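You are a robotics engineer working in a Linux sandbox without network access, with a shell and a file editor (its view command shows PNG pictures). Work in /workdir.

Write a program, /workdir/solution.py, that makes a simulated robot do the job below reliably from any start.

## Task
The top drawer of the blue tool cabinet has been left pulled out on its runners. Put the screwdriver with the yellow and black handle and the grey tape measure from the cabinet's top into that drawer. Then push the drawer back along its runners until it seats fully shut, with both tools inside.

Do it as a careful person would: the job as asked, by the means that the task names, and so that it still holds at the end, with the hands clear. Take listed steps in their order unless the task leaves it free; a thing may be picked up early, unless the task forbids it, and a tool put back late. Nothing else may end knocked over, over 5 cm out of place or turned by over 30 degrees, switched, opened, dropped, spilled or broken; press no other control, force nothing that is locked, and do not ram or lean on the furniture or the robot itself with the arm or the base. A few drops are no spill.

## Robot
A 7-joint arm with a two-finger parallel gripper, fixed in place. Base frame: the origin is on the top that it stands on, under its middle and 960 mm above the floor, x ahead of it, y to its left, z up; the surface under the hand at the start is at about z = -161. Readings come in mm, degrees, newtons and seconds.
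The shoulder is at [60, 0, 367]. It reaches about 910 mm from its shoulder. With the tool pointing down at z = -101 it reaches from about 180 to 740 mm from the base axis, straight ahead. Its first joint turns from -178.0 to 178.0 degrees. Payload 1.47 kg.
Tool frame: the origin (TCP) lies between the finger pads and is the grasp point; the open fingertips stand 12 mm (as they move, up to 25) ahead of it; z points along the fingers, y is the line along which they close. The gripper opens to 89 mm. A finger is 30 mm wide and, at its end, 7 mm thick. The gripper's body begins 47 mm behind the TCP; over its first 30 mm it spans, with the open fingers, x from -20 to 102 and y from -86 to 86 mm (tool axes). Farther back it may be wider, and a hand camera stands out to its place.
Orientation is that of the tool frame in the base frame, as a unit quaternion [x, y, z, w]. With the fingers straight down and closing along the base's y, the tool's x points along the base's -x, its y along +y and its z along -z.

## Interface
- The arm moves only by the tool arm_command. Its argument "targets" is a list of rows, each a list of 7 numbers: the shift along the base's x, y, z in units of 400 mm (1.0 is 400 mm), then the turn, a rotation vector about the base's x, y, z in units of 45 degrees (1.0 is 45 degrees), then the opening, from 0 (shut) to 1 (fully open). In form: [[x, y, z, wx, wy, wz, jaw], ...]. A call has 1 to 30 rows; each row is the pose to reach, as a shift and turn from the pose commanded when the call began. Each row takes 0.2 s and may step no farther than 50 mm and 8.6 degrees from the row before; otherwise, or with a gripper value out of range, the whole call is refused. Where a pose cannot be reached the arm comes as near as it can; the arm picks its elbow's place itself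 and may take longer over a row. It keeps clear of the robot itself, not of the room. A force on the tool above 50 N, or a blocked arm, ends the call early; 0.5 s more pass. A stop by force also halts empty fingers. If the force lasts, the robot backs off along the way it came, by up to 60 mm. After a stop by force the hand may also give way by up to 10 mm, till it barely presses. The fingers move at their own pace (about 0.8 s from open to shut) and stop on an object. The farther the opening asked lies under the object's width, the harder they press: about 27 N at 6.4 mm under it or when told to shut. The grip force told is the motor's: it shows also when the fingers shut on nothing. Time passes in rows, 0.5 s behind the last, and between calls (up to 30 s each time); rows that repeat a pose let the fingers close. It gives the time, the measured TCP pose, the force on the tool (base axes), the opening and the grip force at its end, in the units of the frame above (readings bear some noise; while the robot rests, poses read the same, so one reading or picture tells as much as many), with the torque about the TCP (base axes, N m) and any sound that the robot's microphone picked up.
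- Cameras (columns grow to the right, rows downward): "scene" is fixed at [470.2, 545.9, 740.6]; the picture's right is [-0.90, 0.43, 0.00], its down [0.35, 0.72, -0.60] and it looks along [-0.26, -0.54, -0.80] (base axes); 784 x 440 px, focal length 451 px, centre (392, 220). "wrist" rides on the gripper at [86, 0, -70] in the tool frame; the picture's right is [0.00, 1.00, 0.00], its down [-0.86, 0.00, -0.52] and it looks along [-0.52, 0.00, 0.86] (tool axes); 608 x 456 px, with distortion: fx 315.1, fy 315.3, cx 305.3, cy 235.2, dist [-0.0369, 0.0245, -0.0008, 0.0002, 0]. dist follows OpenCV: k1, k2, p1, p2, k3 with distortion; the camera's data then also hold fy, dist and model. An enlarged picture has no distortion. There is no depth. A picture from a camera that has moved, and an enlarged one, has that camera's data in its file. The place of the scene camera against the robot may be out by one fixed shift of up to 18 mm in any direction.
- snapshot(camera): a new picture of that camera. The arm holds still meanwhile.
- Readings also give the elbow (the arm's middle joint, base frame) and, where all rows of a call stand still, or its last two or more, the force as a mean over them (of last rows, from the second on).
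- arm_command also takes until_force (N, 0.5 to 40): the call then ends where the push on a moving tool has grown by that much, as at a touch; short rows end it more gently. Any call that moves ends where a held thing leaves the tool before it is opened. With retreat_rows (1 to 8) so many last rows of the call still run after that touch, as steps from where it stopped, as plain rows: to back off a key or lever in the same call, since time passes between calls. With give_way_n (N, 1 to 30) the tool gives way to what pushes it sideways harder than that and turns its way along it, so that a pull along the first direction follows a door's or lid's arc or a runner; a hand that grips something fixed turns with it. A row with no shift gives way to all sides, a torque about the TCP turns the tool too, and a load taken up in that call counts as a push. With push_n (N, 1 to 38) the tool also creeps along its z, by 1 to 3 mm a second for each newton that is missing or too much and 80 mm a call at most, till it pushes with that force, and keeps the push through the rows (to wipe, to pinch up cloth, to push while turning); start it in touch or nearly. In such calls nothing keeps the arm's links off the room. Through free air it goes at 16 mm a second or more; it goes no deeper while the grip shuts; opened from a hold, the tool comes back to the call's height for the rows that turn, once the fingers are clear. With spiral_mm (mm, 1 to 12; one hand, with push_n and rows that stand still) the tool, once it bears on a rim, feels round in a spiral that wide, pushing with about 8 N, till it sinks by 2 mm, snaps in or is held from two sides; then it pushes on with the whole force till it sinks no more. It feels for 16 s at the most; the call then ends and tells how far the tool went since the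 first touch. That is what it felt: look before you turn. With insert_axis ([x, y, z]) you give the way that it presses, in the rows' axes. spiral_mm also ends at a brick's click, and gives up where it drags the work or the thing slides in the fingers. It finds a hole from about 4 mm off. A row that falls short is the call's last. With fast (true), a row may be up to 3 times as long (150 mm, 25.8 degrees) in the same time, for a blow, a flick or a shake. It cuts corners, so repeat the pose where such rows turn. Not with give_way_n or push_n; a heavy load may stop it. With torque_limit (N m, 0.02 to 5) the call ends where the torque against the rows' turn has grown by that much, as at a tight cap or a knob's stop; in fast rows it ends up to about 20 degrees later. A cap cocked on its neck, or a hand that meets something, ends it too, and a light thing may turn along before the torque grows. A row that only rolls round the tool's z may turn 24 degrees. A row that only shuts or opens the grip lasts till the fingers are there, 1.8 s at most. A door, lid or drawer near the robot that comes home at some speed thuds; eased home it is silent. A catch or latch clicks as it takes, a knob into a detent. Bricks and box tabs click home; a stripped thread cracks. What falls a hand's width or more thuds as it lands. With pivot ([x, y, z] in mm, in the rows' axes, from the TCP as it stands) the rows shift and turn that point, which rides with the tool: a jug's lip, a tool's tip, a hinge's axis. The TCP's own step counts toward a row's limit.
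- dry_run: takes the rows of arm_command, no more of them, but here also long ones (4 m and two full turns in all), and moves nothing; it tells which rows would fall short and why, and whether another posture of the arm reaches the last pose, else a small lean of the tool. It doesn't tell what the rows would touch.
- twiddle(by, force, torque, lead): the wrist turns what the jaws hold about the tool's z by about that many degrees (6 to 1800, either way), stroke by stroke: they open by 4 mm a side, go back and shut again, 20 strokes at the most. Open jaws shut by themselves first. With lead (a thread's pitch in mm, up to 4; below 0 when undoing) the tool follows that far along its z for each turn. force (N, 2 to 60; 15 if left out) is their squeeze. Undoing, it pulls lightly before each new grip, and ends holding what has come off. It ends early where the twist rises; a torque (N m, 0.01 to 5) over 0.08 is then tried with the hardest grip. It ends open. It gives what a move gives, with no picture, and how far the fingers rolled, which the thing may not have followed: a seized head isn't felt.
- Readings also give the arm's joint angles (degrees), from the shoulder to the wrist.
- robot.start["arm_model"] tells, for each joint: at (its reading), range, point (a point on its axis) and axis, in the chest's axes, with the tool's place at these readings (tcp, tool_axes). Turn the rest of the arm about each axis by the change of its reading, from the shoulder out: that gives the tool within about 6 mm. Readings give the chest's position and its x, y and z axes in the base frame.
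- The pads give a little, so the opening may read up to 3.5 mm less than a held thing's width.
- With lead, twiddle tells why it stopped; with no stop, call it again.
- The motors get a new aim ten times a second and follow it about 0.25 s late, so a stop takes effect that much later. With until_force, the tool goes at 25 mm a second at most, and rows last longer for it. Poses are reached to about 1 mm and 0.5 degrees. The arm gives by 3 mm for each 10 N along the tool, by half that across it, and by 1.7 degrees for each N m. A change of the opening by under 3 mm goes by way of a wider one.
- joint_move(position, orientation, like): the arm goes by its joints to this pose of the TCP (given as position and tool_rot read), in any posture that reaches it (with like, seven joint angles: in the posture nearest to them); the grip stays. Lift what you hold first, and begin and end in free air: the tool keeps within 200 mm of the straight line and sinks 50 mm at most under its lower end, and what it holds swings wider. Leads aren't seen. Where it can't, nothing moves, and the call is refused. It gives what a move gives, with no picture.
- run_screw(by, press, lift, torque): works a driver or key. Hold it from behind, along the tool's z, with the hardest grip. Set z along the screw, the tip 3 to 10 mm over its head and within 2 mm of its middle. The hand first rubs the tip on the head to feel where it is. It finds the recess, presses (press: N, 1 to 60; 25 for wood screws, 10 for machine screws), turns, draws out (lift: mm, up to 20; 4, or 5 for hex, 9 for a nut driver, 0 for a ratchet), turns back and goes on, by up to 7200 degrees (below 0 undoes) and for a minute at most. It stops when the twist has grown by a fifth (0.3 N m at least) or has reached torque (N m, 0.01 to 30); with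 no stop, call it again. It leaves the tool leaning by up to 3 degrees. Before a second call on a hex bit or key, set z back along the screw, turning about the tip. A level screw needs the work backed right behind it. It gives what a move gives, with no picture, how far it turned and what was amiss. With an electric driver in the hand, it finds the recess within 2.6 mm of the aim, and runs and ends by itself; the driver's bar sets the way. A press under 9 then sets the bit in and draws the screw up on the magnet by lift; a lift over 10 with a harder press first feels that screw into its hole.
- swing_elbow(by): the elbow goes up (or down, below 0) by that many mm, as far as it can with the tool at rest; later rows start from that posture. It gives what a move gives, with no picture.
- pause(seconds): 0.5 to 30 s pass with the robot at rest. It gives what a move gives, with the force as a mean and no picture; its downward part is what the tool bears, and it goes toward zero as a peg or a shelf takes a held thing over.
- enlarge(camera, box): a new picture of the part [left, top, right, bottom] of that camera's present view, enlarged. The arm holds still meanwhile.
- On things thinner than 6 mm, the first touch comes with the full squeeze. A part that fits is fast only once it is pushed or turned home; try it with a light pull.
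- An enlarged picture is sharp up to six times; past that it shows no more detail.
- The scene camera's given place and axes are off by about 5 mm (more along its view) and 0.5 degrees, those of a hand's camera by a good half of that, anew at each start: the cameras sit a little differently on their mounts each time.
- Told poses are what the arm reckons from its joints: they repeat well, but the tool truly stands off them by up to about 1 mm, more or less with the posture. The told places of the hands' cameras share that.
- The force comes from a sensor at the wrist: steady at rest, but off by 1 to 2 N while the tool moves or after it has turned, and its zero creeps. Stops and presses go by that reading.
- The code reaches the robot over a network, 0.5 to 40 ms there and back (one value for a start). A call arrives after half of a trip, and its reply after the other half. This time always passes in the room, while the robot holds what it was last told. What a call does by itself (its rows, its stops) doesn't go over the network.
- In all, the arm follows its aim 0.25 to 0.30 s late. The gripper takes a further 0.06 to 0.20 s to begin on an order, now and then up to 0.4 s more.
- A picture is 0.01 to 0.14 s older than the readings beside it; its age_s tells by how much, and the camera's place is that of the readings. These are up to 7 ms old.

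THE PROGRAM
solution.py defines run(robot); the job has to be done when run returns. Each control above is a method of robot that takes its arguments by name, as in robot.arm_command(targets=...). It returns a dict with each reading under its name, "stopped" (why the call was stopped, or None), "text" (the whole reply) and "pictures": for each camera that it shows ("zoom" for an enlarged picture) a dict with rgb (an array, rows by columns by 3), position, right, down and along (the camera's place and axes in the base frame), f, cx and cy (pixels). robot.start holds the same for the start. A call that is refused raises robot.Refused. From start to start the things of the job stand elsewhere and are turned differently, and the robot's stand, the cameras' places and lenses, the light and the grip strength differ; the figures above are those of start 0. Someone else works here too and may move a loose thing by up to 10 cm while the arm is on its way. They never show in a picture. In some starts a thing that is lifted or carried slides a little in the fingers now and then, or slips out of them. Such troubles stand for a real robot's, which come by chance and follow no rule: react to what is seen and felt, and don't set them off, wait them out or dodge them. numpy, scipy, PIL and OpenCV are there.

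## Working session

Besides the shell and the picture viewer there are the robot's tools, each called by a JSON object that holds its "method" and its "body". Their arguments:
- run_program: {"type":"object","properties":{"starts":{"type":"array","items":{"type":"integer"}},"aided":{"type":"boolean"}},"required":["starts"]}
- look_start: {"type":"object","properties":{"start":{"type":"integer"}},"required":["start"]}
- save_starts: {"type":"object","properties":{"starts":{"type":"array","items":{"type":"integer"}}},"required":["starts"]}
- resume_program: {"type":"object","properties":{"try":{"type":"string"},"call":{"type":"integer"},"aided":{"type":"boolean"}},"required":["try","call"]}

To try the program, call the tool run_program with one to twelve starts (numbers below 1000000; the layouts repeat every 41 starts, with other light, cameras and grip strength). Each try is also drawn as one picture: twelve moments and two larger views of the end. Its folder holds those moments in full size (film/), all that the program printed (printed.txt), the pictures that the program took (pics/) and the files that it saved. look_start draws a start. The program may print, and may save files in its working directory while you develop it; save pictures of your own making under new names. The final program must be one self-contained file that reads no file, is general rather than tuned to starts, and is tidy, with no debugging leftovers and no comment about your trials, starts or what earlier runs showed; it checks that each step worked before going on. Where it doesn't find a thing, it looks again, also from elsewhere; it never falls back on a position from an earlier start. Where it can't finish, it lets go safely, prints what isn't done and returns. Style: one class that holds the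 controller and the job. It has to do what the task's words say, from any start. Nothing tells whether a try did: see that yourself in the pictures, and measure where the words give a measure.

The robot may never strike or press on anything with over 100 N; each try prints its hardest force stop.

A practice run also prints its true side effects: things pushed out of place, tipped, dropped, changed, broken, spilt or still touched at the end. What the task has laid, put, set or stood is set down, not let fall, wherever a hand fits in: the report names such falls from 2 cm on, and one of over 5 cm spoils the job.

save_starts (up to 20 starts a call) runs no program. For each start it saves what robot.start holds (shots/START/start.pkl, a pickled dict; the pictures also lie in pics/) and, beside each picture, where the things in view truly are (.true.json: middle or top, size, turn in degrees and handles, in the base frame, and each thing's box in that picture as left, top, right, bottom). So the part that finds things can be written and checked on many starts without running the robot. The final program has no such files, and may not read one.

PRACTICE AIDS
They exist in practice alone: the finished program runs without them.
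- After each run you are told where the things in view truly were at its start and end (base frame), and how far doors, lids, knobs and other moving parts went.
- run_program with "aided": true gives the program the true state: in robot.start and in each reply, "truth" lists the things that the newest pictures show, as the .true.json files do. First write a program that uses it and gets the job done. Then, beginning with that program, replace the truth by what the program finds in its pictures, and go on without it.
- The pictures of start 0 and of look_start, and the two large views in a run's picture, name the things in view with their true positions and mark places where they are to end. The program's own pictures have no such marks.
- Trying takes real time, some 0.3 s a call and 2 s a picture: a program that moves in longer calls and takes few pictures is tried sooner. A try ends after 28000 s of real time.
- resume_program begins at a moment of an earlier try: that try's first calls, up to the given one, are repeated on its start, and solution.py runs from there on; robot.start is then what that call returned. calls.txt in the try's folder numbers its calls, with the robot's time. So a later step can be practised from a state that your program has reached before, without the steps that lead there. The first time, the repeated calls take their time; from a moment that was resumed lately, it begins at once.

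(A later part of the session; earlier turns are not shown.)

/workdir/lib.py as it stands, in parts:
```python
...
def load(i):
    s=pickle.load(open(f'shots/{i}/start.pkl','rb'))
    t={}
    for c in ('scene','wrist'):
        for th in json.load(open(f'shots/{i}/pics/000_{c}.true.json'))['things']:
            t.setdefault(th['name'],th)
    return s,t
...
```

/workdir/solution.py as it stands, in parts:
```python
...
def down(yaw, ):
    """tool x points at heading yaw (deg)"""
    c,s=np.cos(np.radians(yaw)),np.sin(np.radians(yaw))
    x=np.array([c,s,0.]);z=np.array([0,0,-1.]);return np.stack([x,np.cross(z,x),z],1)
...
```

View /workdir/v/a.png

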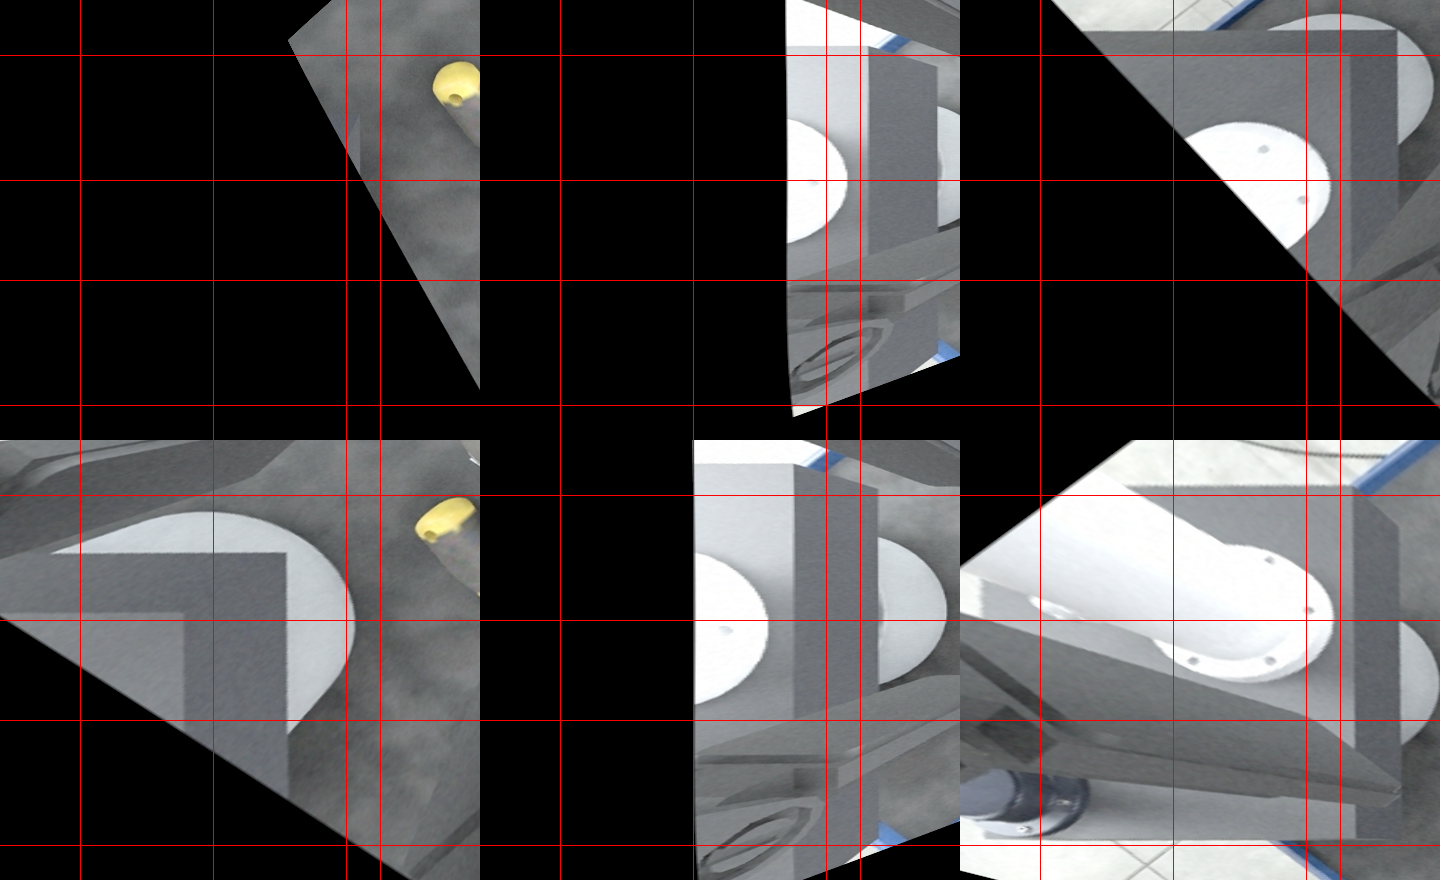

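```bash
mkdir -p /workdir/src; cd /workdir/src; cat > 1_head.py <<'E'
"""Put the screwdriver and the tape measure into the open top drawer and shut it.

Lengths are in mm, angles in degrees, poses are 4 x 4 matrices in the base frame.
The cabinet's frame has its origin in the middle of the top's front edge, x pointing
the way the drawer opens, y along the front and z up.
"""
from itertools import product
from types import SimpleNamespace

import cv2
import numpy as np
from scipy.optimize import least_squares
from scipy.spatial.transform import Rotation

UP = np.array([0.0, 0.0, 1.0])

# The robot and its stand.
SHOULDER = np.array([60.0, 0.0, 367.0])
FULL_GAP = 89.0
FINGER_HALF_WIDTH = 15.5
CAMERA_IN_TOOL = np.array([86.0, 0.0, -70.0])
PLATE_LOW, PLATE_HIGH = np.array([-150.0, -130.0, 70.0]), np.array([130.0, 220.0, 100.0])
PEDESTAL_RADIUS = 108.0

# The cabinet and its top drawer.
CABINET_DEPTH, CABINET_HALF_WIDTH = 464.0, 345.0
RIM_WIDTH, RIM_HEIGHT = 9.0, 6.0
DRAWER_HALF_WIDTH, DRAWER_FLOOR, DRAWER_TOP = 300.0, -161.0, -35.0
FRONT_THICKNESS = 15.0
PULL_DEPTH, PULL_LEVEL = 34.0, -48.0

# The tools. The screwdriver's x runs from the collar to the tip; the tape measure's
# x points to its mouth and its y along the axis of the reel.
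SCREWDRIVER, TAPE = "screwdriver", "tape measure"
HANDLE_RADIUS = 15.5
CASE_RADIUS, CASE_HALF_WIDTH = 33.0, 16.0

HOVER = 70.0           # how far behind a grasp the hand stops for a last look
SEATING_FORCE = 18.0   # N, against the drawer's stop


def frame(position=(0, 0, 0), yaw=0.0, pitch=0.0, roll=0.0):
    pose = np.eye(4)
    pose[:3, :3] = Rotation.from_euler("ZYX", [yaw, pitch, roll], degrees=True).as_matrix()
    pose[:3, 3] = position
    return pose


def apply(pose, points):
    return np.asarray(points, float) @ pose[:3, :3].T + pose[:3, 3]


def shifted(pose, shift):
    moved = pose.copy()
    moved[:3, 3] += shift
    return moved


def heading(vector):
    return float(np.degrees(np.arctan2(vector[1], vector[0])))


def wrap(angle):
    return (angle + 180.0) % 360.0 - 180.0


def turn_between(first, second):
    return Rotation.from_matrix(second[:3, :3] @ first[:3, :3].T).as_rotvec(degrees=True)


def apart(first, second):
    """Distance and angle between two poses."""
    return np.linalg.norm(first[:3, 3] - second[:3, 3]), np.linalg.norm(turn_between(first, second))


def blend(first, second, share):
    pose = shifted(first, share * (second[:3, 3] - first[:3, 3]))
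    turn = Rotation.from_rotvec(share * turn_between(first, second), degrees=True)
    pose[:3, :3] = turn.as_matrix() @ first[:3, :3]
    return pose


def subdivide(path, step, turn_step):
    """The poses along a path, without its first, at most a step apart."""
    poses = []
    for first, second in zip(path, path[1:]):
        distance, angle = apart(first, second)
        count = int(max(1, np.ceil(max(distance / step, angle / turn_step))))
        poses += [blend(first, second, k / count) for k in range(1, count + 1)]
    return poses


def hand_down(position, yaw, lean=0.0):
    """The hand pointing down with its camera towards yaw, its tip leaning to the base."""
    pose = frame(position, yaw, roll=180.0)
    across = np.cross(UP, outward(pose))
    pose[:3, :3] = Rotation.from_rotvec(lean * across, degrees=True).as_matrix() @ pose[:3, :3]
    return pose


def outward(pose):
    """The level direction from the arm's first axis to a pose."""
    vector = (pose[:3, 3] - SHOULDER) * [1, 1, 0]
    return vector / np.linalg.norm(vector)


def twist(pose):
    """The hand's turn from having its camera outward: about the last joint's angle."""
    return wrap(heading(pose[:3, 0]) - heading(outward(pose)))


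def wrist_centre(pose):
    flange = pose[:3, 3] - 247.0 * pose[:3, 2]
    inward = (SHOULDER - flange) * [1, 1, 0]
    inward -= (inward @ pose[:3, 2]) * pose[:3, 2]
    return flange + 76.0 * inward / np.linalg.norm(inward)


def strain(pose):
    """0 for a pose that the arm takes with ease, about 1 where it meets its limits."""
    reach = np.linalg.norm(wrist_centre(pose) - SHOULDER)
    return max(0.0, (185 - reach) / 50, (reach - 570) / 60, (abs(twist(pose)) - 110) / 55)


def arc(first, second):
    """A path round the arm's first axis that never winds the last joint past its end."""
    ends = []
    for pose in (first, second):
        radius = np.hypot(*(pose[:2, 3] - SHOULDER[:2]))
        ends.append(np.array([heading(outward(pose)), radius, pose[2, 3], twist(pose)]))
    leans = [frame(yaw=-end[0]) @ pose @ frame(yaw=end[3]) for pose, end in zip((first, second), ends)]
    change = ends[1] - ends[0]
    count = int(max(abs(change[0]) / 15, abs(change[3]) / 30)) + 1
    path = []
    for share in np.linspace(0, 1, count + 1):
        azimuth, radius, level, turn = ends[0] + share * change
        pose = frame(yaw=azimuth) @ blend(*leans, share) @ frame(yaw=-turn)
        pose[:3, 3] = apply(frame((*SHOULDER[:2], 0), azimuth), (radius, 0, level))
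        path.append(pose)
    return path


def fingertip(gap):
    """How far the fingertips stand ahead of the TCP."""
    return float(np.interp(gap, [0, 31, 53, 70, 89], [25, 24.5, 22, 18.5, 12]))


def hand_spheres(gap):
    """The hand's shape in the tool frame, as rows of x, y, z and radius."""
    tip, inner = fingertip(gap), gap / 2
    knuckle = np.array([np.interp(gap, [0, 31, 53, 89], values)
                        for values in ([45, 59, 68, 79], [-40, -48, -55, -69])])
    joint = np.array([inner + 7, tip - 45])
    rows = [(92, 0, -82, 19), (68, 0, -103, 10), (48, 0, -117, 10), (0, 0, -170, 48), (0, 0, -235, 52)]
    for side in (-1, 1):
        for x in (-12, 0, 12):
            rows += [(x, side * (inner + 3.5), tip - 3.5, 3.5)]
            rows += [(x * 0.75, side * (inner + 6.5), tip - back, 6.5) for back in (13, 23, 34)]
        for x in (-7, 7):
            rows += [(x, side * y, z, 9) for y, z in np.linspace(joint, knuckle, 3)]
        rows += [(0, side * y, z, 9) for y, z in np.linspace(knuckle, (45, -88), 3)]
        rows += [(-44, side * 7, z, 14) for z in (-91, -109)]
    for y in (-34, -11, 11, 34):
        rows += [(x * spread, y, z, 19) for x in (-1, 1)
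                 for z, spread in ((-64, 4), (-86, 8), (-110, 12), (-134, 17))]
    return np.array(rows, float)


def tool_spheres(name):
    """A tool's shape in its own frame, as rows of x, y, z and radius."""
    if name == SCREWDRIVER:
        return np.array([(x, 0, 0, HANDLE_RADIUS) for x in np.linspace(-88, -14, 7)]
                        + [(x, 0, 0, 4) for x in np.linspace(6, 98, 9)])
    angles = np.radians(np.arange(0, 360, 45))
    return np.array([(17 * np.cos(a), 0, 17 * np.sin(a), CASE_HALF_WIDTH) for a in angles]
                    + [(x, y, -25, 8) for x in (-22, 29) for y in (-6, 6)])


def prism(pose, low, high, radius=0.0, margin=8.0):
    """An upright obstacle: a box in the level frame `pose`, its outline grown by a radius."""
    low, high = np.array(low, float), np.array(high, float)
    return [*apply(pose, (low + high) / 2), *pose[:2, 0], *((high - low) / 2), radius, margin]


def clearance(poses, spheres, obstacles):
    """The least room, beyond the obstacles' margins, that spheres have at the given poses."""
    poses, table = np.array(poses), np.array(obstacles)
    centres = (spheres[:, :3] @ poses[:, :3, :3].transpose(0, 2, 1) + poses[:, None, :3, 3])
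    x, y, z = np.moveaxis(centres[:, :, None] - table[:, :3], -1, 0)
    along = np.abs(x * table[:, 3] + y * table[:, 4]) - table[:, 5]
    across = np.abs(y * table[:, 3] - x * table[:, 4]) - table[:, 6]

    def outside(u, v):
        return np.hypot(np.maximum(u, 0), np.maximum(v, 0)) + np.minimum(np.maximum(u, v), 0)

    distance = outside(outside(along, across) - table[:, 8], np.abs(z) - table[:, 7])
    return float((distance - table[:, 9] - spheres[:, 3, None]).min())

E
cat > 3_class.py <<'E'

class DrawerJob:
    """The controller and the job."""

    def __init__(self, robot):
        self.robot = robot
        self.reading = robot.start
        self.opening = FULL_GAP   # the gap that the fingers were last told to take
        self.cabinet = None       # pose of the cabinet's frame
        self.extension = None     # how far the drawer stands out
        self.tools = {}           # name -> pose, for the tools that have been seen
        self.clutter = []         # obstacles for the other loose things

    # ---------------------------------------------------------------- moving

    @property
    def hand(self):
        pose = frame(self.reading["position"])
        pose[:3, :3] = Rotation.from_quat(self.reading["tool_rot"]).as_matrix()
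        return pose

    @property
    def gap(self):
        return self.reading["finger_gap"]

    def rows(self, poses, openings):
        """Command rows for poses, with turns that run on evenly past half a turn."""
        start, last, rows = self.hand, np.zeros(3), []
        for pose, opening in zip(poses, openings):
            turn = turn_between(start, pose)
            other = turn * (1 - 360 / max(np.linalg.norm(turn), 1e-6))
            last = min(turn, other, key=lambda option: np.linalg.norm(option - last))
            row = [*(pose[:3, 3] - start[:3, 3]) / 400, *last / 45, min(opening / FULL_GAP, 1.0)]
            rows.append([float(value) for value in row])
        return rows

    def move(self, path, step=35.0, **options):
        """Go through the poses of a path; False if the arm stopped or fell short."""
        poses = subdivide([self.hand, *path], step, 7.0)
        while poses:
            part, poses = poses[:22], poses[22:]
            rows = self.rows(part, [self.opening] * len(part))
            self.reading = self.robot.arm_command(targets=rows, **options)
            distance, angle = apart(self.hand, part[-1])
            if self.reading["stopped"] or distance > 6 or angle > 3:
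                return False
        return True

    def set_fingers(self, opening):
        self.opening = opening
        self.reading = self.robot.arm_command(targets=self.rows([self.hand], [opening]))

    def reachable(self, legs):
        """Whether the arm can follow legs, given as (path, opening), from where it stands."""
        poses = [pose for path, _ in legs for pose in path]
        openings = [opening for path, opening in legs for _ in path]
        keep = np.unique(np.linspace(0, len(poses) - 1, 30).round().astype(int))
        rows = self.rows([poses[k] for k in keep], [openings[k] for k in keep])
        try:
            reply = self.robot.dry_run(targets=rows)
        except self.robot.Refused:
            return False
        return not str(reply.get("would fall short")).startswith("row")

    def jump(self, pose):
        """Go to a pose in free air by the joints, into the plain elbow-up posture."""
        like = [heading(outward(pose)), 0.0, 0.0, 130.0, 0.0, 50.0, -twist(pose)]
        try:
            self.reading = self.robot.joint_move(
                position=pose[:3, 3].tolist(), like=like,
                orientation=Rotation.from_matrix(pose[:3, :3]).as_quat().tolist())
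        except self.robot.Refused:
            return False
        return not self.reading["stopped"]

    def routes(self, start, goal, opening, obstacles):
        """Paths for the empty hand that keep clear of everything, the most direct first."""
        for level, radius in ((-200, 0), (110, 0), (150, 250), (200, 300)):
            first, last = (self.raised(pose, level, radius) for pose in (start, goal))
            path = [start, *arc(first, last), goal]
            spare = min(0.0, self.room([start], opening, obstacles)) - 1
            if self.room(subdivide(path, 20, 10), opening, obstacles) >= spare:
                yield [pose for before, pose in zip(path, path[1:]) if max(apart(before, pose)) > 0.1] or [goal]

    @staticmethod
    def raised(pose, level, radius):
        """The pose brought up to a level and out to a distance from the arm's first axis."""
        out = max(0.0, radius - np.hypot(*(pose[:2, 3] - SHOULDER[:2])))
        return shifted(pose, out * outward(pose) + max(0.0, level - pose[2, 3]) * UP)

    def travel(self, goal):
        """Take the empty hand to a pose; False if no way leads there."""
        for path in self.routes(self.hand, goal, self.opening, self.obstacles()):
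            if self.reachable([(path, self.opening)]):
                return self.move(path, step=45)
        return False

    # ------------------------------------------------------------- obstacles

    def obstacles(self, without=None):
        """The stand, the cabinet and the loose things; resting surfaces have no margin."""
        base, cabinet, out = np.eye(4), self.cabinet, self.extension
        back, side, inner = -CABINET_DEPTH, CABINET_HALF_WIDTH, DRAWER_HALF_WIDTH
        table = [
            prism(base, PLATE_LOW, PLATE_HIGH),
            prism(base, (0, 0, 0), (0, 0, 70), PEDESTAL_RADIUS, margin=4),
            prism(base, (60, 0, 100), (60, 0, 420), 62),
            prism(base, (-110, 180, 100), (-110, 180, 1200), 42),
            prism(cabinet, (back, -side, -32), (0, side, 0), margin=0),
            prism(cabinet, (-RIM_WIDTH, -side, -32), (0, side, -14), margin=12),
            prism(cabinet, (-RIM_WIDTH, -side, 0), (0, side, RIM_HEIGHT), margin=2),
            prism(cabinet, (back, -side, 0), (back + RIM_WIDTH, side, RIM_HEIGHT), margin=2),
            prism(cabinet, (back, -inner, -300), (out, inner, DRAWER_FLOOR), margin=0),
            prism(cabinet, (out - FRONT_THICKNESS, -side, -300), (out, side, DRAWER_TOP), margin=10),
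            prism(cabinet, (out, -inner, PULL_LEVEL - 10), (out + PULL_DEPTH, inner, PULL_LEVEL + 8)),
        ]
        for sign in (-1, 1):
            rim, wall = sorted((sign * side, sign * (side - RIM_WIDTH))), sorted((sign * inner, sign * (inner + 10)))
            table.append(prism(cabinet, (back, rim[0], 0), (0, rim[1], RIM_HEIGHT), margin=2))
            table.append(prism(cabinet, (back, wall[0], -300), (out, wall[1], DRAWER_TOP), margin=10))
        for name, pose in self.tools.items():
            if name != without:
                table += self.tool_obstacles(name, pose)
        return table + self.clutter

    @staticmethod
    def tool_obstacles(name, pose):
        level = frame(pose[:3, 3], heading(pose[:3, 0]))
        if name == SCREWDRIVER:
            return [prism(level, (-88, 0, -15), (-14, 0, 16), 17, margin=6),
                    prism(level, (0, 0, -15), (100, 0, 4), 4, margin=6)]
        half = np.abs(level[:3, :3].T @ pose[:3, :3]) @ [36, CASE_HALF_WIDTH, 34]
        return [prism(level, -half, half, margin=6)]

    @staticmethod
    def room(poses, opening, obstacles):
        """The least room that the hand and the wrist behind it have at the given poses."""
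        wrists = [frame(wrist_centre(pose)) for pose in poses]
        return min(clearance(poses, hand_spheres(opening), obstacles),
                   clearance(wrists, np.array([[0, 0, 0, 55.0]]), obstacles[4:]))

    def in_cabinet(self, pose):
        return (np.linalg.inv(self.cabinet) @ pose)[:3, 3]

    def surface_under(self, pose):
        return DRAWER_FLOOR if pose[2, 3] < DRAWER_TOP else 0.0

    # -------------------------------------------------------------- planning

    def grips(self, name, pose):
        """Ways to take a tool: the point to hold, the line to close along, and their merits."""
        if name == SCREWDRIVER:
            across = np.cross(UP, pose[:3, 0])
            return ([SimpleNamespace(point=(x, 0, 0), line=across, width=31, spare=28, bite=13,
                                     cost=abs(x + 50) / 40, firm=True) for x in (-50, -65, -35, -80, -15)]
                    + [SimpleNamespace(point=(x, 0, 0), line=across, width=6, spare=28, bite=13,
                                       cost=8 + x / 60, firm=False) for x in (20, 40, 60, 80)])
        ways = [(1, 32, 30, 0.0), (0, 69, 20, 2.5), (2, 66, 23, 2.0)]
        return [SimpleNamespace(point=(0, 0, 0), line=pose[:3, axis], width=width, spare=spare, bite=20,
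                                cost=cost, firm=True)
                for axis, width, spare, cost in ways if abs(pose[2, axis]) < 0.5]

    def grasps(self, name):
        """The hand poses that take a tool without touching anything else, the best first."""
        pose, obstacles = self.tools[name], self.obstacles(without=name)
        floor, found = self.surface_under(pose), []
        for grip, flip, pitch, roll in product(self.grips(name, pose), (-90, 90),
                                               (0, 12, -12, 24, -24, 36, -36), (0, 6, -6, 12, -12)):
            opening = min(grip.width + grip.spare, FULL_GAP)
            centre, yaw = apply(pose, grip.point), heading(grip.line) + flip
            hand = frame(centre, yaw, roll=180 + roll) @ frame(pitch=pitch)
            hand = hand @ frame((0, 0, grip.bite - fingertip(grip.width)))
            lowest = min(apply(hand, (x, y * (gap / 2 + 7), fingertip(gap)))[2] for gap in (opening, grip.width)
                         for x in (-FINGER_HALF_WIDTH, FINGER_HALF_WIDTH) for y in (-1, 1))
            back = max(0.0, (floor + 3 - lowest) / -hand[2, 2])
            hand = hand @ frame((0, 0, -back))
            hover = hand @ frame((0, 0, -HOVER))
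            effort = max(strain(hand), strain(hover))
            if grip.bite - back < 5 or effort > 1.3:
                continue
            room = self.room([hand, blend(hand, hover, 0.3), blend(hand, hover, 0.6), hover], opening,
                             [row for row in obstacles if row[9] > 0])
            if room < 0:
                continue
            # Closing rolls the tool into line with the pads.
            level = frame(centre, yaw) @ frame(roll=roll) @ np.linalg.inv(frame(centre, yaw))
            cost = (grip.cost + (abs(pitch) / 24) ** 2 + (abs(roll) / 9) ** 2 + 3 * effort ** 2
                    + 2 * max(0.0, 1 - room / 14))
            found.append(SimpleNamespace(hand=hand, hover=hover, opening=opening, width=grip.width, cost=cost,
                                         firm=grip.firm, held=np.linalg.inv(hand) @ level @ pose, pose=pose))
        return sorted(found, key=lambda grasp: grasp.cost)

    def places(self, name, grasp):
        """Hand poses that set a held tool down in the drawer, the best first."""
        pose = grasp.pose
        obstacles = [row for row in self.obstacles(without=name) if row[9] > 0]
        rest = pose.copy()
        rest[:3, 3] = (0, 0, pose[2, 3] - self.surface_under(pose))
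        rest = frame(yaw=-heading(pose[:3, 0])) @ rest
        middle = (self.extension - FRONT_THICKNESS) / 2
        spots = product(middle + np.arange(-30, 31, 15), np.arange(-240, 241, 20),
                        (90, -90, 70, -70, 110, -110, 0, 180))
        release, found = min(grasp.width + 16, FULL_GAP), []
        for x, y, yaw in spots:
            tool = self.cabinet @ frame((x, y, DRAWER_FLOOR), yaw) @ rest
            hand = tool @ np.linalg.inv(grasp.held)
            above = shifted(hand, 200 * UP)
            effort = max(strain(hand), strain(above))
            if effort > 1.1:
                continue
            room = clearance([tool, shifted(tool, 100 * UP), shifted(tool, 150 * UP)], tool_spheres(name), obstacles)
            if room < 0:
                continue
            room = min(room, self.room([blend(hand, above, share) for share in np.linspace(0, 1, 7)],
                                       release, obstacles))
            if room >= 0:
                distance, angle = apart(grasp.hand, above)
                cost = 3 * effort ** 2 + 4 * max(0.0, 1 - room / 25) ** 2 + distance / 600 + angle / 300
                found.append(SimpleNamespace(hand=hand, release=release, cost=cost))
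        return sorted(found, key=lambda place: place.cost)

    def carries(self, name, grasp, place):
        """Paths that bring a held tool from its grasp to over its place, the lowest first."""
        start, obstacles = grasp.hand, self.obstacles(without=name)
        obstacles = [row for row in obstacles if row[9] > 0]
        spheres, floor = tool_spheres(name), self.surface_under(grasp.pose)
        slides = [np.zeros(3)] + [length * way for length in (40, 90, 140)
                                  for way in (outward(start), grasp.pose[:3, 0], -grasp.pose[:3, 0])]
        spare = min(0.0, clearance([grasp.pose], spheres, obstacles)) - 1
        for height, slide, radius in product((45, 90, 125), slides, (0, 260)):
            lifted = [shifted(start, 10 * UP), shifted(start, 10 * UP + slide)] if slide.any() else []
            first = self.raised(shifted(start, slide), start[2, 3] - floor + height, radius)
            last = shifted(place.hand, (height - DRAWER_FLOOR) * UP)
            path = [*lifted, *arc(first, last)]
            poses = subdivide([start, *path], 20, 8)
            if (max(strain(pose) for pose in poses) < 1.3
                    and clearance([pose @ grasp.held for pose in poses], spheres, obstacles) >= spare
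                    and self.room(poses, grasp.width, obstacles) >= 0):
                yield path

    def plan(self, name):
        """A grasp, a place and the ways to and between them, all of which the arm can follow."""
        for grasp in self.grasps(name)[:40]:
            approach = next((path for path in self.routes(self.hand, grasp.hover, grasp.opening, self.obstacles())
                             if self.reachable([([*path, grasp.hand], grasp.opening)])), None)
            if approach is None:
                continue
            for place in self.places(name, grasp)[:12:3]:
                for carry, _ in zip(self.carries(name, grasp, place), range(3)):
                    if self.reachable([([*approach, grasp.hand], grasp.opening),
                                       ([*carry, place.hand], grasp.width)]):
                        return SimpleNamespace(approach=approach, grasp=grasp, carry=carry, place=place)
        return None
E
cd ..; cat > dev_plan.py <<'E'
# offline look at the planner, arm assumed to reach
import sys,time
exec(open('src/1_head.py').read()+open('src/3_class.py').read())
from lib import load
def setup(i):
    s,t=load(i)
    J=DrawerJob(SimpleNamespace(start=s))
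    d=t['top tool cabinet drawer']; a=np.array(d['axis']);a/=np.linalg.norm(a); h=np.array(d['handles'][0])-252*a;h[2]=0
    J.cabinet=frame(h,heading(a));J.extension=220
    J.tools={SCREWDRIVER:frame(np.array(t['cross screwdriver']['centre'])+[0,0,.5],t['cross screwdriver']['yaw']),TAPE:frame(t['tape measure']['centre'],t['tape measure']['yaw'])}
    J.clutter=[prism(J.cabinet@frame((139,13,-161),99),(-52,-18,0),(52,18,28))]
    J.reachable=lambda legs:True
    J.reading=dict(s);T=hand_down(apply(J.cabinet,(100,0,250)),heading(a));J.reading['position']=T[:3,3];J.reading['tool_rot']=Rotation.from_matrix(T[:3,:3]).as_quat()
    return J
if __name__=='__main__':
  for i in (map(int,sys.argv[1:]) if sys.argv[1:] else range(40)):
    J=setup(i)
    for n in (SCREWDRIVER,TAPE):
        t0=time.time();P=J.plan(n)
        if P is None: print(i,n,'NONE',len(J.grasps(n)));continue
        g=P.grasp;tool=P.place.hand@g.held
        print(i,n[:4],'cost %.1f w%d'%(g.cost,g.width),'held',g.held[:3,3].round(),'lean %.0f'%np.degrees(np.arccos(-g.hand[2,2])),'tw %.0f'%twist(g.hand),'| place',J.in_cabinet(tool).round(),'%.0f'%wrap(heading(tool[:3,0])-heading(J.cabinet[:3,0])),'c %.1f'%P.place.cost,'carry z %.0f n%d'%(P.carry[-1][2,3],len(P.carry)),'%.1fs'%(time.time()-t0))
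        J.tools[n]=tool
E
timeout 550 python3 dev_plan.py
```

```text
0 scre cost 1.2 w31 held [-46.   0.  -3.] lean 24 tw 88 | place [ 102. -160. -146.] -90 c 1.4 carry z 77 n5 0.7s
0 tape cost 0.0 w32 held [0. 0. 4.] lean 0 tw 28 | place [ 102.  140. -128.] -70 c 1.1 carry z 82 n6 0.7s
1 scre cost 9.6 w6 held [-78.   0.  32.] lean 12 tw 15 | place [  73.   60. -146.] 70 c 0.8 carry z 76 n5 0.7s
1 tape cost 0.2 w32 held [0. 0. 4.] lean 12 tw -0 | place [ 102. -100. -128.] 90 c 1.1 carry z 82 n4 0.8s
2 scre cost 0.0 w31 held [50. -0. 12.] lean 0 tw 105 | place [ 118. -160. -146.] 70 c 1.2 carry z 72 n3 0.7s
2 tape cost 0.0 w32 held [0. 0. 4.] lean 0 tw -54 | place [ 102.  120. -128.] 70 c 1.2 carry z 82 n7 0.8s
3 scre cost 0.5 w31 held [-50.   0.  14.] lean 6 tw -34 | place [  88.  -60. -146.] 110 c 1.0 carry z 75 n3 0.6s
3 tape cost 0.0 w32 held [0. 0. 4.] lean 0 tw -109 | place [ 102.  140. -128.] -110 c 1.2 carry z 82 n6 0.7s
4 scre cost 0.3 w31 held [49.  0.  5.] lean 12 tw -67 | place [ 118. -140. -146.] -70 c 1.2 carry z 75 n5 0.7s
4 tape cost 0.0 w32 held [-0.  0.  4.] lean 0 tw 11 | place [ 102.  120. -128.] 110 c 1.1 carry z 82 n6 0.7s
5 scre cost 0.2 w31 held [49.  0.  5.] lean 12 tw -40 | place [ 118. -160. -146.] -70 c 0.8 carry z 75 n3 0.7s
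5 tape cost 0.2 w32 held [ 0. -0.  4.] lean 12 tw -2 | place [ 102.  140. -128.] -90 c 1.4 carry z 82 n9 0.7s
6 scre cost 0.0 w31 held [-50.   0.  12.] lean 0 tw -29 | place [  88. -120. -146.] 110 c 0.8 carry z 73 n3 0.7s
6 tape cost 2.2 w32 held [-0.  0.  4.] lean 13 tw -48 | place [ 102.  120. -128.] 90 c 0.9 carry z 82 n4 0.6s
7 scre cost 4.1 w31 held [15.  0. 17.] lean 12 tw 88 | place [ 102.  140. -146.] 70 c 1.3 carry z 77 n3 0.6s
7 tape cost 0.0 w32 held [-0. -0.  4.] lean 0 tw -40 | place [ 102. -160. -128.] 70 c 1.0 carry z 82 n5 0.8s
8 scre cost 0.8 w31 held [-80.  -0.  12.] lean 0 tw 31 | place [ 102. -160. -146.] -90 c 1.2 carry z 72 n5 0.7s
8 tape cost 0.0 w32 held [-0.  0.  4.] lean 0 tw 39 | place [ 102.  160. -128.] 110 c 1.0 carry z 82 n4 0.7s
9 scre cost 0.6 w31 held [-49.   0.  25.] lean 12 tw 87 | place [ 102. -160. -146.] -90 c 1.1 carry z 75 n3 0.7s
9 tape cost 0.0 w32 held [0. 0. 4.] lean 0 tw -47 | place [ 102.  140. -128.] -110 c 1.3 carry z 82 n7 0.7s
10 scre cost 0.0 w31 held [-50.   0.  12.] lean 0 tw 14 | place [  87.  -80. -146.] 110 c 0.8 carry z 72 n4 0.7s
10 tape cost 0.0 w32 held [-0. -0.  4.] lean 0 tw -69 | place [ 102.  120. -128.] -110 c 3.4 carry z 82 n11 0.7s
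11 scre cost 0.2 w31 held [-49.   0.  25.] lean 12 tw -32 | place [  88.  -40. -146.] 110 c 1.4 carry z 75 n3 0.7s
11 tape cost 0.0 w32 held [0. 0. 4.] lean nan tw 58 | place [ 102. -200. -128.] 70 c 1.3 carry z 82 n5 0.9s
12 scre cost 0.0 w31 held [-50.   0.  12.] lean 0 tw 35 | place [  88.  120. -146.] -110 c 1.0 carry z 72 n4 0.8s
12 tape cost 2.6 w32 held [0. 0. 4.] lean 17 tw 87 | place [ 102. -100. -128.] -90 c 1.3 carry z 82 n8 0.8s
13 scre cost 0.0 w31 held [50. -0. 12.] lean 0 tw 78 | place [ 117. -160. -146.] 70 c 1.2 carry z 72 n3 0.8s
13 tape cost 0.2 w32 held [ 0. -0.  4.] lean 12 tw -11 | place [ 102.  120. -128.] 90 c 1.1 carry z 82 n4 0.8s
14 scre cost 0.2 w31 held [49.  0.  5.] lean 12 tw 49 | place [  88.  -60. -146.] 110 c 1.2 carry z 75 n6 0.8s
14 tape cost 0.7 w32 held [0. 0. 4.] lean 13 tw 36 | place [ 102.  140. -128.] -90 c 1.6 carry z 82 n8 0.8s
15 scre cost 0.7 w31 held [-49.   0.  28.] lean 13 tw -49 | place [  87.  -40. -146.] 110 c 1.4 carry z 77 n2 0.7s
15 tape cost 0.0 w32 held [-0.  0.  4.] lean 0 tw -24 | place [ 102.  140. -128.] -110 c 1.4 carry z 82 n9 0.8s
16 scre cost 0.0 w31 held [50.  0. 12.] lean 0 tw -68 | place [  87.  -60. -146.] 110 c 1.3 carry z 72 n8 0.8s
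16 tape cost 0.6 w32 held [-0.  0.  4.] lean 12 tw -120 | place [ 102.  140. -128.] -90 c 1.4 carry z 82 n7 0.7s
17 scre cost 0.2 w31 held [-49.  -0.  25.] lean 12 tw 67 | place [ 102. -160. -146.] -90 c 1.6 carry z 120 n4 0.8s
17 tape cost 0.0 w32 held [0. 0. 4.] lean 0 tw -50 | place [ 102.  120. -128.] 70 c 0.9 carry z 82 n5 0.7s
18 scre cost 0.0 w31 held [-50.   0.  12.] lean 0 tw 17 | place [  87. -120. -146.] 110 c 0.8 carry z 72 n4 0.7s
18 tape cost 0.0 w32 held [ 0. -0.  4.] lean 0 tw 99 | place [ 102.  140. -128.] -70 c 1.4 carry z 82 n10 0.7s
19 scre cost 2.3 w31 held [-14.   0.  12.] lean 24 tw -104 | place [ 102. -160. -146.] 90 c 1.3 carry z 77 n3 0.7s
19 tape cost 0.0 w32 held [-0.  0.  4.] lean 0 tw 87 | place [ 102.  140. -128.] -70 c 1.4 carry z 82 n8 0.7s
20 scre cost 0.2 w31 held [50.  0. 12.] lean 0 tw -4 | place [ 102. -160. -146.] -90 c 1.0 carry z 72 n5 0.7s
20 tape cost 0.4 w32 held [0. 0. 4.] lean 6 tw -83 | place [  72.  -20. -128.] 0 c 5.0 carry z 82 n10 1.9s
21 scre cost 0.0 w31 held [50. -0. 12.] lean nan tw 60 | place [ 118. -160. -146.] -70 c 1.3 carry z 72 n5 0.8s
21 tape cost 0.5 w32 held [0. 0. 4.] lean 6 tw -65 | place [ 102.  120. -128.] 70 c 0.8 carry z 82 n4 0.7s
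22 scre cost 0.0 w31 held [-50.  -0.  12.] lean 0 tw -8 | place [  88.  120. -146.] -110 c 0.7 carry z 72 n3 0.8s
22 tape cost 3.0 w69 held [ 0.  0. -1.] lean 12 tw -2 | place [ 102.  -80. -128.] -180 c 3.5 carry z 77 n6 0.8s
23 scre cost 0.0 w31 held [-50.  -0.  12.] lean 0 tw -44 | place [  87.  -60. -146.] 110 c 0.8 carry z 72 n3 0.7s
23 tape cost 0.0 w32 held [-0.  0.  4.] lean 0 tw 30 | place [ 102.  120. -128.] 70 c 1.3 carry z 82 n9 0.7s
24 scre cost 0.6 w31 held [34.  0.  8.] lean 12 tw -64 | place [ 102. -160. -146.] -90 c 1.0 carry z 75 n4 0.7s
24 tape cost 0.0 w32 held [ 0. -0.  4.] lean 0 tw -15 | place [ 102.  120. -128.] 110 c 1.2 carry z 82 n6 0.7s
25 scre cost 0.0 w31 held [-50.  -0.  12.] lean 0 tw -32 | place [  88. -120. -146.] 110 c 0.9 carry z 72 n4 0.7s
25 tape cost 2.8 w69 held [ 0. -0. -1.] lean 12 tw 13 | place [ 132. -120. -128.] 110 c 4.6 carry z 77 n9 0.6s
26 scre cost 0.2 w31 held [-49.   0.  25.] lean 12 tw -35 | place [ 102. -160. -146.] -90 c 1.9 carry z 120 n9 0.8s
26 tape cost 0.0 w32 held [-0.  0.  4.] lean 0 tw 56 | place [ 102.  120. -128.] 110 c 1.2 carry z 82 n7 0.7s
27 scre cost 0.2 w31 held [50. -0. 12.] lean 0 tw -33 | place [ 117. -140. -146.] -70 c 0.9 carry z 72 n2 0.7s
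27 tape cost 0.2 w32 held [-0.  0.  4.] lean 12 tw -35 | place [ 102.  120. -128.] 90 c 1.1 carry z 82 n5 0.7s
28 scre cost 9.6 w6 held [-78.   0.  32.] lean 12 tw -67 | place [  72.  -20. -145.] -70 c 0.8 carry z 76 n2 0.7s
28 tape cost 0.0 w32 held [ 0. -0.  4.] lean 0 tw 28 | place [ 102.  120. -128.] 110 c 1.1 carry z 82 n5 0.8s
29 scre cost 0.9 w31 held [49.  0. 28.] lean 13 tw -107 | place [ 102. -160. -146.] -90 c 1.4 carry z 77 n5 0.6s
29 tape cost 0.0 w32 held [ 0. -0.  4.] lean 0 tw 48 | place [ 102.  120. -128.] 110 c 1.3 carry z 82 n9 0.7s
30 scre cost 1.8 w31 held [-49.   0.  28.] lean 13 tw -12 | place [  88. -100. -146.] 110 c 1.3 carry z 77 n3 0.8s
30 tape cost 0.1 w32 held [0. 0. 4.] lean 0 tw -64 | place [ 102.  140. -128.] -110 c 1.2 carry z 82 n7 0.7s
31 scre cost 0.3 w31 held [-49.   0.  25.] lean 12 tw -60 | place [  87.  -40. -146.] 110 c 1.4 carry z 75 n5 0.7s
31 tape cost 0.0 w32 held [-0. -0.  4.] lean 0 tw -92 | place [ 102. -200. -128.] 70 c 1.3 carry z 82 n8 0.9s
32 scre cost 0.2 w31 held [-49.  -0.  25.] lean 12 tw 33 | place [ 102. -160. -146.] -90 c 1.1 carry z 75 n4 0.7s
32 tape cost 0.2 w32 held [0. 0. 4.] lean 12 tw -44 | place [ 102.  120. -128.] 90 c 1.2 carry z 82 n6 0.8s
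33 scre cost 0.0 w31 held [50. -0. 12.] lean 0 tw -90 | place [  87.  100. -146.] -110 c 1.1 carry z 72 n5 0.8s
33 tape cost 0.0 w32 held [0. 0. 4.] lean 0 tw -2 | place [ 102. -160. -128.] -110 c 1.2 carry z 82 n6 0.8s
34 scre cost 0.2 w31 held [49. -0.  5.] lean 12 tw -43 | place [ 118. -140. -146.] -70 c 0.9 carry z 75 n3 0.8s
34 tape cost 0.2 w32 held [0. 0. 4.] lean 12 tw -7 | place [ 102.  120. -128.] 90 c 1.3 carry z 82 n9 0.8s
35 scre cost 0.0 w31 held [50.  0. 12.] lean 0 tw 85 | place [ 118. -160. -146.] 70 c 1.3 carry z 72 n4 0.8s
35 tape cost 0.0 w32 held [0. 0. 4.] lean 0 tw -61 | place [ 102.  140. -128.] -110 c 0.9 carry z 82 n4 0.9s
36 scre cost 1.9 w31 held [14. -0. 12.] lean 24 tw -22 | place [ 102. -100. -146.] -70 c 1.2 carry z 77 n4 0.8s
36 tape cost 0.0 w32 held [0. 0. 4.] lean 0 tw 72 | place [ 102.  120. -128.] 70 c 1.2 carry z 82 n5 0.7s
37 scre cost 0.0 w31 held [50.  0. 12.] lean 0 tw -24 | place [ 102. -160. -146.] -90 c 0.9 carry z 72 n3 0.7s
37 tape cost 1.0 w32 held [ 0. -0.  4.] lean 24 tw 31 | place [ 102.  140. -128.] -90 c 1.3 carry z 82 n5 0.7s
38 scre cost 2.0 w31 held [-49.   0.  28.] lean 13 tw -62 | place [  88.  -40. -146.] 110 c 1.4 carry z 77 n2 0.8s
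38 tape cost 0.0 w32 held [ 0. -0.  4.] lean 0 tw -27 | place [ 102.  140. -128.] -70 c 1.2 carry z 82 n8 0.9s
39 scre cost 0.6 w31 held [34.  0.  8.] lean 12 tw -28 | place [ 103. -160. -146.] -90 c 1.0 carry z 75 n3 0.7s
39 tape cost 0.0 w32 held [-0. -0.  4.] lean 0 tw -69 | place [ 102.  140. -128.] -70 c 1.3 carry z 82 n6 0.7s/workdir/dev_plan.py:22: RuntimeWarning: invalid value encountered in arccos
  print(i,n[:4],'cost %.1f w%d'%(g.cost,g.width),'held',g.held[:3,3].round(),'lean %.0f'%np.degrees(np.arccos(-g.hand[2,2])),'tw %.0f'%twist(g.hand),'| place',J.in_cabinet(tool).round(),'%.0f'%wrap(heading(tool[:3,0])-heading(J.cabinet[:3,0])),'c %.1f'%P.place.cost,'carry z %.0f n%d'%(P.carry[-1][2,3],len(P.carry)),'%.1fs'%(time.time()-t0))
```

```bash
cd /workdir/src; cat > 5_job.py <<'E'

    # --------------------------------------------------------------- the job

    def vantages(self):
        """Hand poses from which the wrist camera sees the drawer and the top, the best first."""
        along = heading(self.cabinet[:3, 0])
        side = 1.0 if self.in_cabinet(np.eye(4))[1] < 0 else -1.0
        poses = [hand_down(apply(self.cabinet, (60, 20 * side, 300)), along)]
        for x, y, level, turn in ((-170, 220, 260, 0), (-340, 240, 220, 30), (-60, -230, 240, 0),
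                                  (-120, 60, 190, -40), (-330, -260, 220, 0), (-200, 280, 150, -60)):
            pose = self.raised(frame(apply(self.cabinet, (x, y * side, level))), level, 300)
            poses.append(hand_down(pose[:3, 3], heading(outward(pose)) + turn * side))
        return poses

    def pick(self, name, plan):
        """Look once more from close by and take the tool; True if it is then held."""
        grasp = plan.grasp
        self.opening = grasp.opening
        if not self.move(plan.approach, step=45):
            return False
        seen = self.recheck(name)
        if seen is None:
            return False
        distance, angle = apart(seen, grasp.pose)
        if distance > 12 or angle > 12:
            print(f"The {name} is not where it was seen before; planning anew.")
            return False
        correction = seen @ np.linalg.inv(grasp.pose)
        hover, hand = correction @ grasp.hover, correction @ grasp.hand
        solid = [row for row in self.obstacles(without=name) if row[9] > 0]
        if self.room([hand, blend(hand, hover, 0.5)], grasp.opening, solid) < -3:
            return False
        self.move([hover])
        self.move([hand], step=5, until_force=5)
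        if apart(self.hand, hand)[0] < 5:
            self.set_fingers(0)
            if self.holds(grasp):
                return True
            self.set_fingers(grasp.opening)
        print(f"The {name} was not caught; looking again.")
        self.move([hover], step=20)
        return False

    def holds(self, grasp):
        return max(2.0, grasp.width - 10) < self.gap < grasp.width + 8

    def put(self, name, plan):
        """Carry the held tool to its place and set it down; True if it was set down."""
        grasp, place = plan.grasp, plan.place
        self.look()
        if not (self.move(plan.carry[:1], step=15) and self.holds(grasp)):
            return False
        self.look()
        if not (self.move(plan.carry[1:], step=30) and self.holds(grasp)):
            return False
        self.look()
        if not (self.move([shifted(place.hand, 35 * UP)], step=25) and self.holds(grasp)):
            return False
        self.move([shifted(place.hand, -12 * UP)], step=2.5, until_force=4)
        if not self.holds(grasp):
            return False
        self.tools[name] = self.hand @ grasp.held
        self.set_fingers(place.release)
        self.move([shifted(self.hand, 60 * UP)], step=15)
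        self.move([plan.carry[-1]])
        return True

    def stow(self, name):
        for _ in range(6):
            if name not in self.tools:
                self.search(name)
            plan = self.plan(name)
            if plan is None:
                return False
            if self.pick(name, plan):
                if self.put(name, plan):
                    self.recheck(name)
                    return True
                print("LOST", self.reading["text"])
                self.set_fingers(60)
                self.move([self.raised(self.hand, 120, 0)])
                self.recheck(name)
                if self.tools[name][2, 3] < -50:
                    return True
        return False

    def push_line(self):
        """Hand poses before the open drawer's pull and just past its shut place."""
        along, obstacles = heading(self.cabinet[:3, 0]), self.obstacles()
        touch, lines = PULL_DEPTH + FINGER_HALF_WIDTH, []
        for y in np.arange(-240, 241, 30):
            first, last = (hand_down(apply(self.cabinet, (x, y, PULL_LEVEL + 2)), along)
                           for x in (self.extension + touch + 25, touch - 25))
            room = self.room(subdivide([first, last], 20, 10), 0, obstacles[:4])
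            if room >= 0:
                effort = max(strain(first), strain(shifted(first, 150 * UP)), strain(last))
                lines.append((abs(y) / 200 + 3 * effort ** 2 + max(0.0, 1 - room / 20), first, last))
        for _, first, last in sorted(lines, key=lambda line: line[0]):
            above = shifted(first, 130 * UP)
            for path in self.routes(self.hand, above, 0, obstacles):
                if self.reachable([([*path, *subdivide([above, first, last], 80, 30)], 0)]):
                    return path, first, last
        return None

    def shut(self):
        path, first, last = self.push_line()
        self.opening = 0
        self.move(path, step=45)
        self.move([first], step=5, until_force=5)
        way = self.cabinet[:3, 0]
        self.move([shifted(last, 50 * way)], step=10, until_force=SEATING_FORCE)
        self.move([last], step=2.5, until_force=SEATING_FORCE - 5)
        print("stop at", self.in_cabinet(self.hand), self.reading["text"])
        self.move([shifted(self.hand, 35 * way)], step=15)
        self.move([self.raised(self.hand, 170, 280)])
        self.set_fingers(FULL_GAP)
        self.look()

    def run(self):
        self.survey()
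        for name in (SCREWDRIVER, TAPE):
            print(name, self.stow(name))
        self.travel(self.vantages()[0])
        self.look()
        self.shut()


def run(robot):
    DrawerJob(robot).run()
E
cat > 4_truth.py <<'E'

    def look(self):
        r = self.robot.snapshot(camera="wrist")
        self.shots.append(dict(pic=r["pictures"]["wrist"], truth=r["truth"], hand=self.hand, gap=self.gap, t=self.reading["time"]))
        import pickle; pickle.dump(self.shots, open("shots.pkl", "wb"))
        self.learn(r["truth"])
    shots = []
    known = {}
    def learn(self, truth):
        for t in truth:
            n = {"cross screwdriver": SCREWDRIVER, "tape measure": TAPE}.get(t["name"])
            if n: self.known[n] = frame(t["centre"], t["yaw"], roll=0 if n == SCREWDRIVER or t["foot_top_z"][1]-t["foot_top_z"][0] > 50 else 90)
    def recheck(self, name):
        self.look()
        self.tools[name] = self.known[name]
        return self.known[name]
    def search(self, name):
        self.tools[name] = self.known[name]
    def survey(self):
        T = {t["name"]: t for t in self.robot.start["truth"]}
        self.learn(self.robot.start["truth"])
        d = T["top tool cabinet drawer"]; a = np.array(d["axis"]); a /= np.linalg.norm(a); h = np.array(d["handles"][0]) - 252 * a; h[2] = 0
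        self.cabinet = frame(h, heading(a)); self.extension = 220
        self.clutter = [prism(self.cabinet @ frame((139, 13, -161), 99), (-52, -18, 0), (52, 18, 28)),
                        prism(self.cabinet @ frame((45, 185, -161), 87), (-48, -18, 0), (48, 18, 5), margin=3)]
        v = self.vantages()
        print("jump", self.jump(v[0])); self.look()
        print("travel", self.travel(v[1])); self.look()
        self.tools = dict(self.known)
E
cat > 9_trace.py <<'E'


class _Trace:
    def __init__(self, robot):
        self._r = robot; self.start = robot.start; self.Refused = robot.Refused
    def __getattr__(self, name):
        def call(**kw):
            r = getattr(self._r, name)(**kw)
            if name == "dry_run":
                print("   . dry", len(kw["targets"]), str(r.get("would fall short"))[:170])
            elif name in ("arm_command", "joint_move"):
                extra = [x for x in r["text"].split("\n") if x.startswith("heard")]
                print("   .", name[:3], len(kw.get("targets", [])), r["time"], r["position"], "F", r["force"], "M", r["wrist_torque"], "gap", r["finger_gap"], [round(q) for q in r["joint angles"]], (r["stopped"] or "")[:90], *extra)
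            else:
                print("   .", name, kw)
            return r
        return call
_run = run
def run(robot):
    _run(_Trace(robot))
E
cat 1_head.py 3_class.py 4_truth.py 5_job.py 9_trace.py > ../solution.py
```

```text
(no output)
```

{"method": "run_program", "body": {"starts": [19], "aided": true}}

```text
start 19: the program crashed; ended at 59 s after 44 calls; force stops 0; side effects: none; picture: runs/006_start19/film.png
truly, at the start (base frame, mm): cross screwdriver middle [230.0, -35.0, 15.0], turned 62.0 degrees; top tool cabinet drawer middle [388.0, 176.0, -119.0], slid to 220.0 (shut 0.0, open 375.0); tape measure middle [246.0, -196.0, 33.0], turned 41.0 degrees; hex key set middle [407.0, 214.0, -147.0], turned 144.0 degrees; hex key middle [217.0, 266.0, -159.0], turned 132.0 degrees; hex key middle [287.0, 115.0, -159.0], turned 168.0 degrees
truly, at the end (base frame, mm): cross screwdriver middle [504.0, 64.0, -146.0], turned 136.0 degrees; top tool cabinet drawer middle [388.0, 176.0, -119.0], slid to 220.0 (shut 0.0, open 375.0); tape measure middle [305.0, 263.0, -128.0], turned 115.0 degrees
truly, parts that move: top tool cabinet drawer slides from 0 (shut) to 375 (open) mm: 220 at the start, 220 to 220 on the way, 220 at the end
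 0.8] M [0.0, -0.06, 0.0] gap 32.0 [-46, 17, 2, 166, 13, -3, -97] 
   . snapshot {'camera': 'wrist'}
   . arm 3 41.4 [246.0, -195.2, 81.8] F [-0.2, 0.2, -2.8] M [-0.03, -0.04, 0.0] gap 32.0 [-34, 3, -11, 169, 4, 8, -91] 
   . snapshot {'camera': 'wrist'}
   . arm 21 46.1 [305.2, 262.7, 82.5] F [0.2, -0.2, -2.7] M [0.03, 0.05, 0.0] gap 32.0 [22, 15, 21, 151, -19, 16, -54] 
   . snapshot {'camera': 'wrist'}
   . arm 7 48.1 [306.3, 263.0, -88.6] F [0.4, -0.3, -2.6] M [0.03, 0.05, 0.0] gap 32.0 [47, 52, -7, 136, -34, -9, -38] 
   . arm 19 52.0 [304.6, 262.6, -123.0] F [0.1, 0.3, -2.7] M [-0.04, 0.02, 0.0] gap 32.0 [49, 59, -8, 131, -33, -12, -38] stopped in row 16: the force on the tool changed by as much as was asked; the commanded po
   . arm 1 53.1 [304.7, 262.6, -123.0] F [0.1, 0.1, -0.2] M [-0.01, 0.0, 0.0] gap 47.6 [49, 59, -8, 131, -33, -12, -38] 
   . arm 4 54.5 [305.3, 262.4, -63.1] F [0.2, 0.2, 0.0] M [-0.01, 0.03, -0.01] gap 47.6 [46, 46, -5, 139, -35, -6, -39] 
   . arm 5 56.2 [304.9, 262.9, 82.1] F [0.1, 0.1, 0.0] M [-0.02, 0.01, 0.0] gap 47.6 [19, 15, 24, 151, -22, 17, -52] 
   . snapshot {'camera': 'wrist'}
tape measure True
   . dry 2 None
   . arm 12 59.3 [374.6, 134.4, 300.8] F [0.0, 0.2, 0.2] M [-0.05, -0.01, -0.03] gap 47.6 [2, -25, 20, 144, 10, 60, -30] 
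   . snapshot {'camera': 'wrist'}
Traceback (most recent call last):
  File "solution.py", line 629, in run
    _run(_Trace(robot))
    ~~~~^^^^^^^^^^^^^^^
  File "solution.py", line 609, in run
    DrawerJob(robot).run()
    ~~~~~~~~~~~~~~~~~~~~^^
  File "solution.py", line 605, in run
    self.shut()
    ~~~~~~~~~^^
  File "solution.py", line 586, in shut
    path, first, last = self.push_line()
                        ~~~~~~~~~~~~~~^^
  File "solution.py", line 574, in push_line
    room = self.room(subdivide([first, last], 20, 10), 0, obstacles[:4])
  File "solution.py", line 338, in room
    clearance(wrists, np.array([[0, 0, 0, 55.0]]), obstacles[4:]))
    ~~~~~~~~~^^^^^^^^^^^^^^^^^^^^^^^^^^^^^^^^^^^^^^^^^^^^^^^^^^^^
  File "solution.py", line 189, in clearance
    x, y, z = np.moveaxis(centres[:, :, None] - table[:, :3], -1, 0)
                                                ~~~~~^^^^^^^
IndexError: too many indices for array: array is 1-dimensional, but 2 were indexed
```

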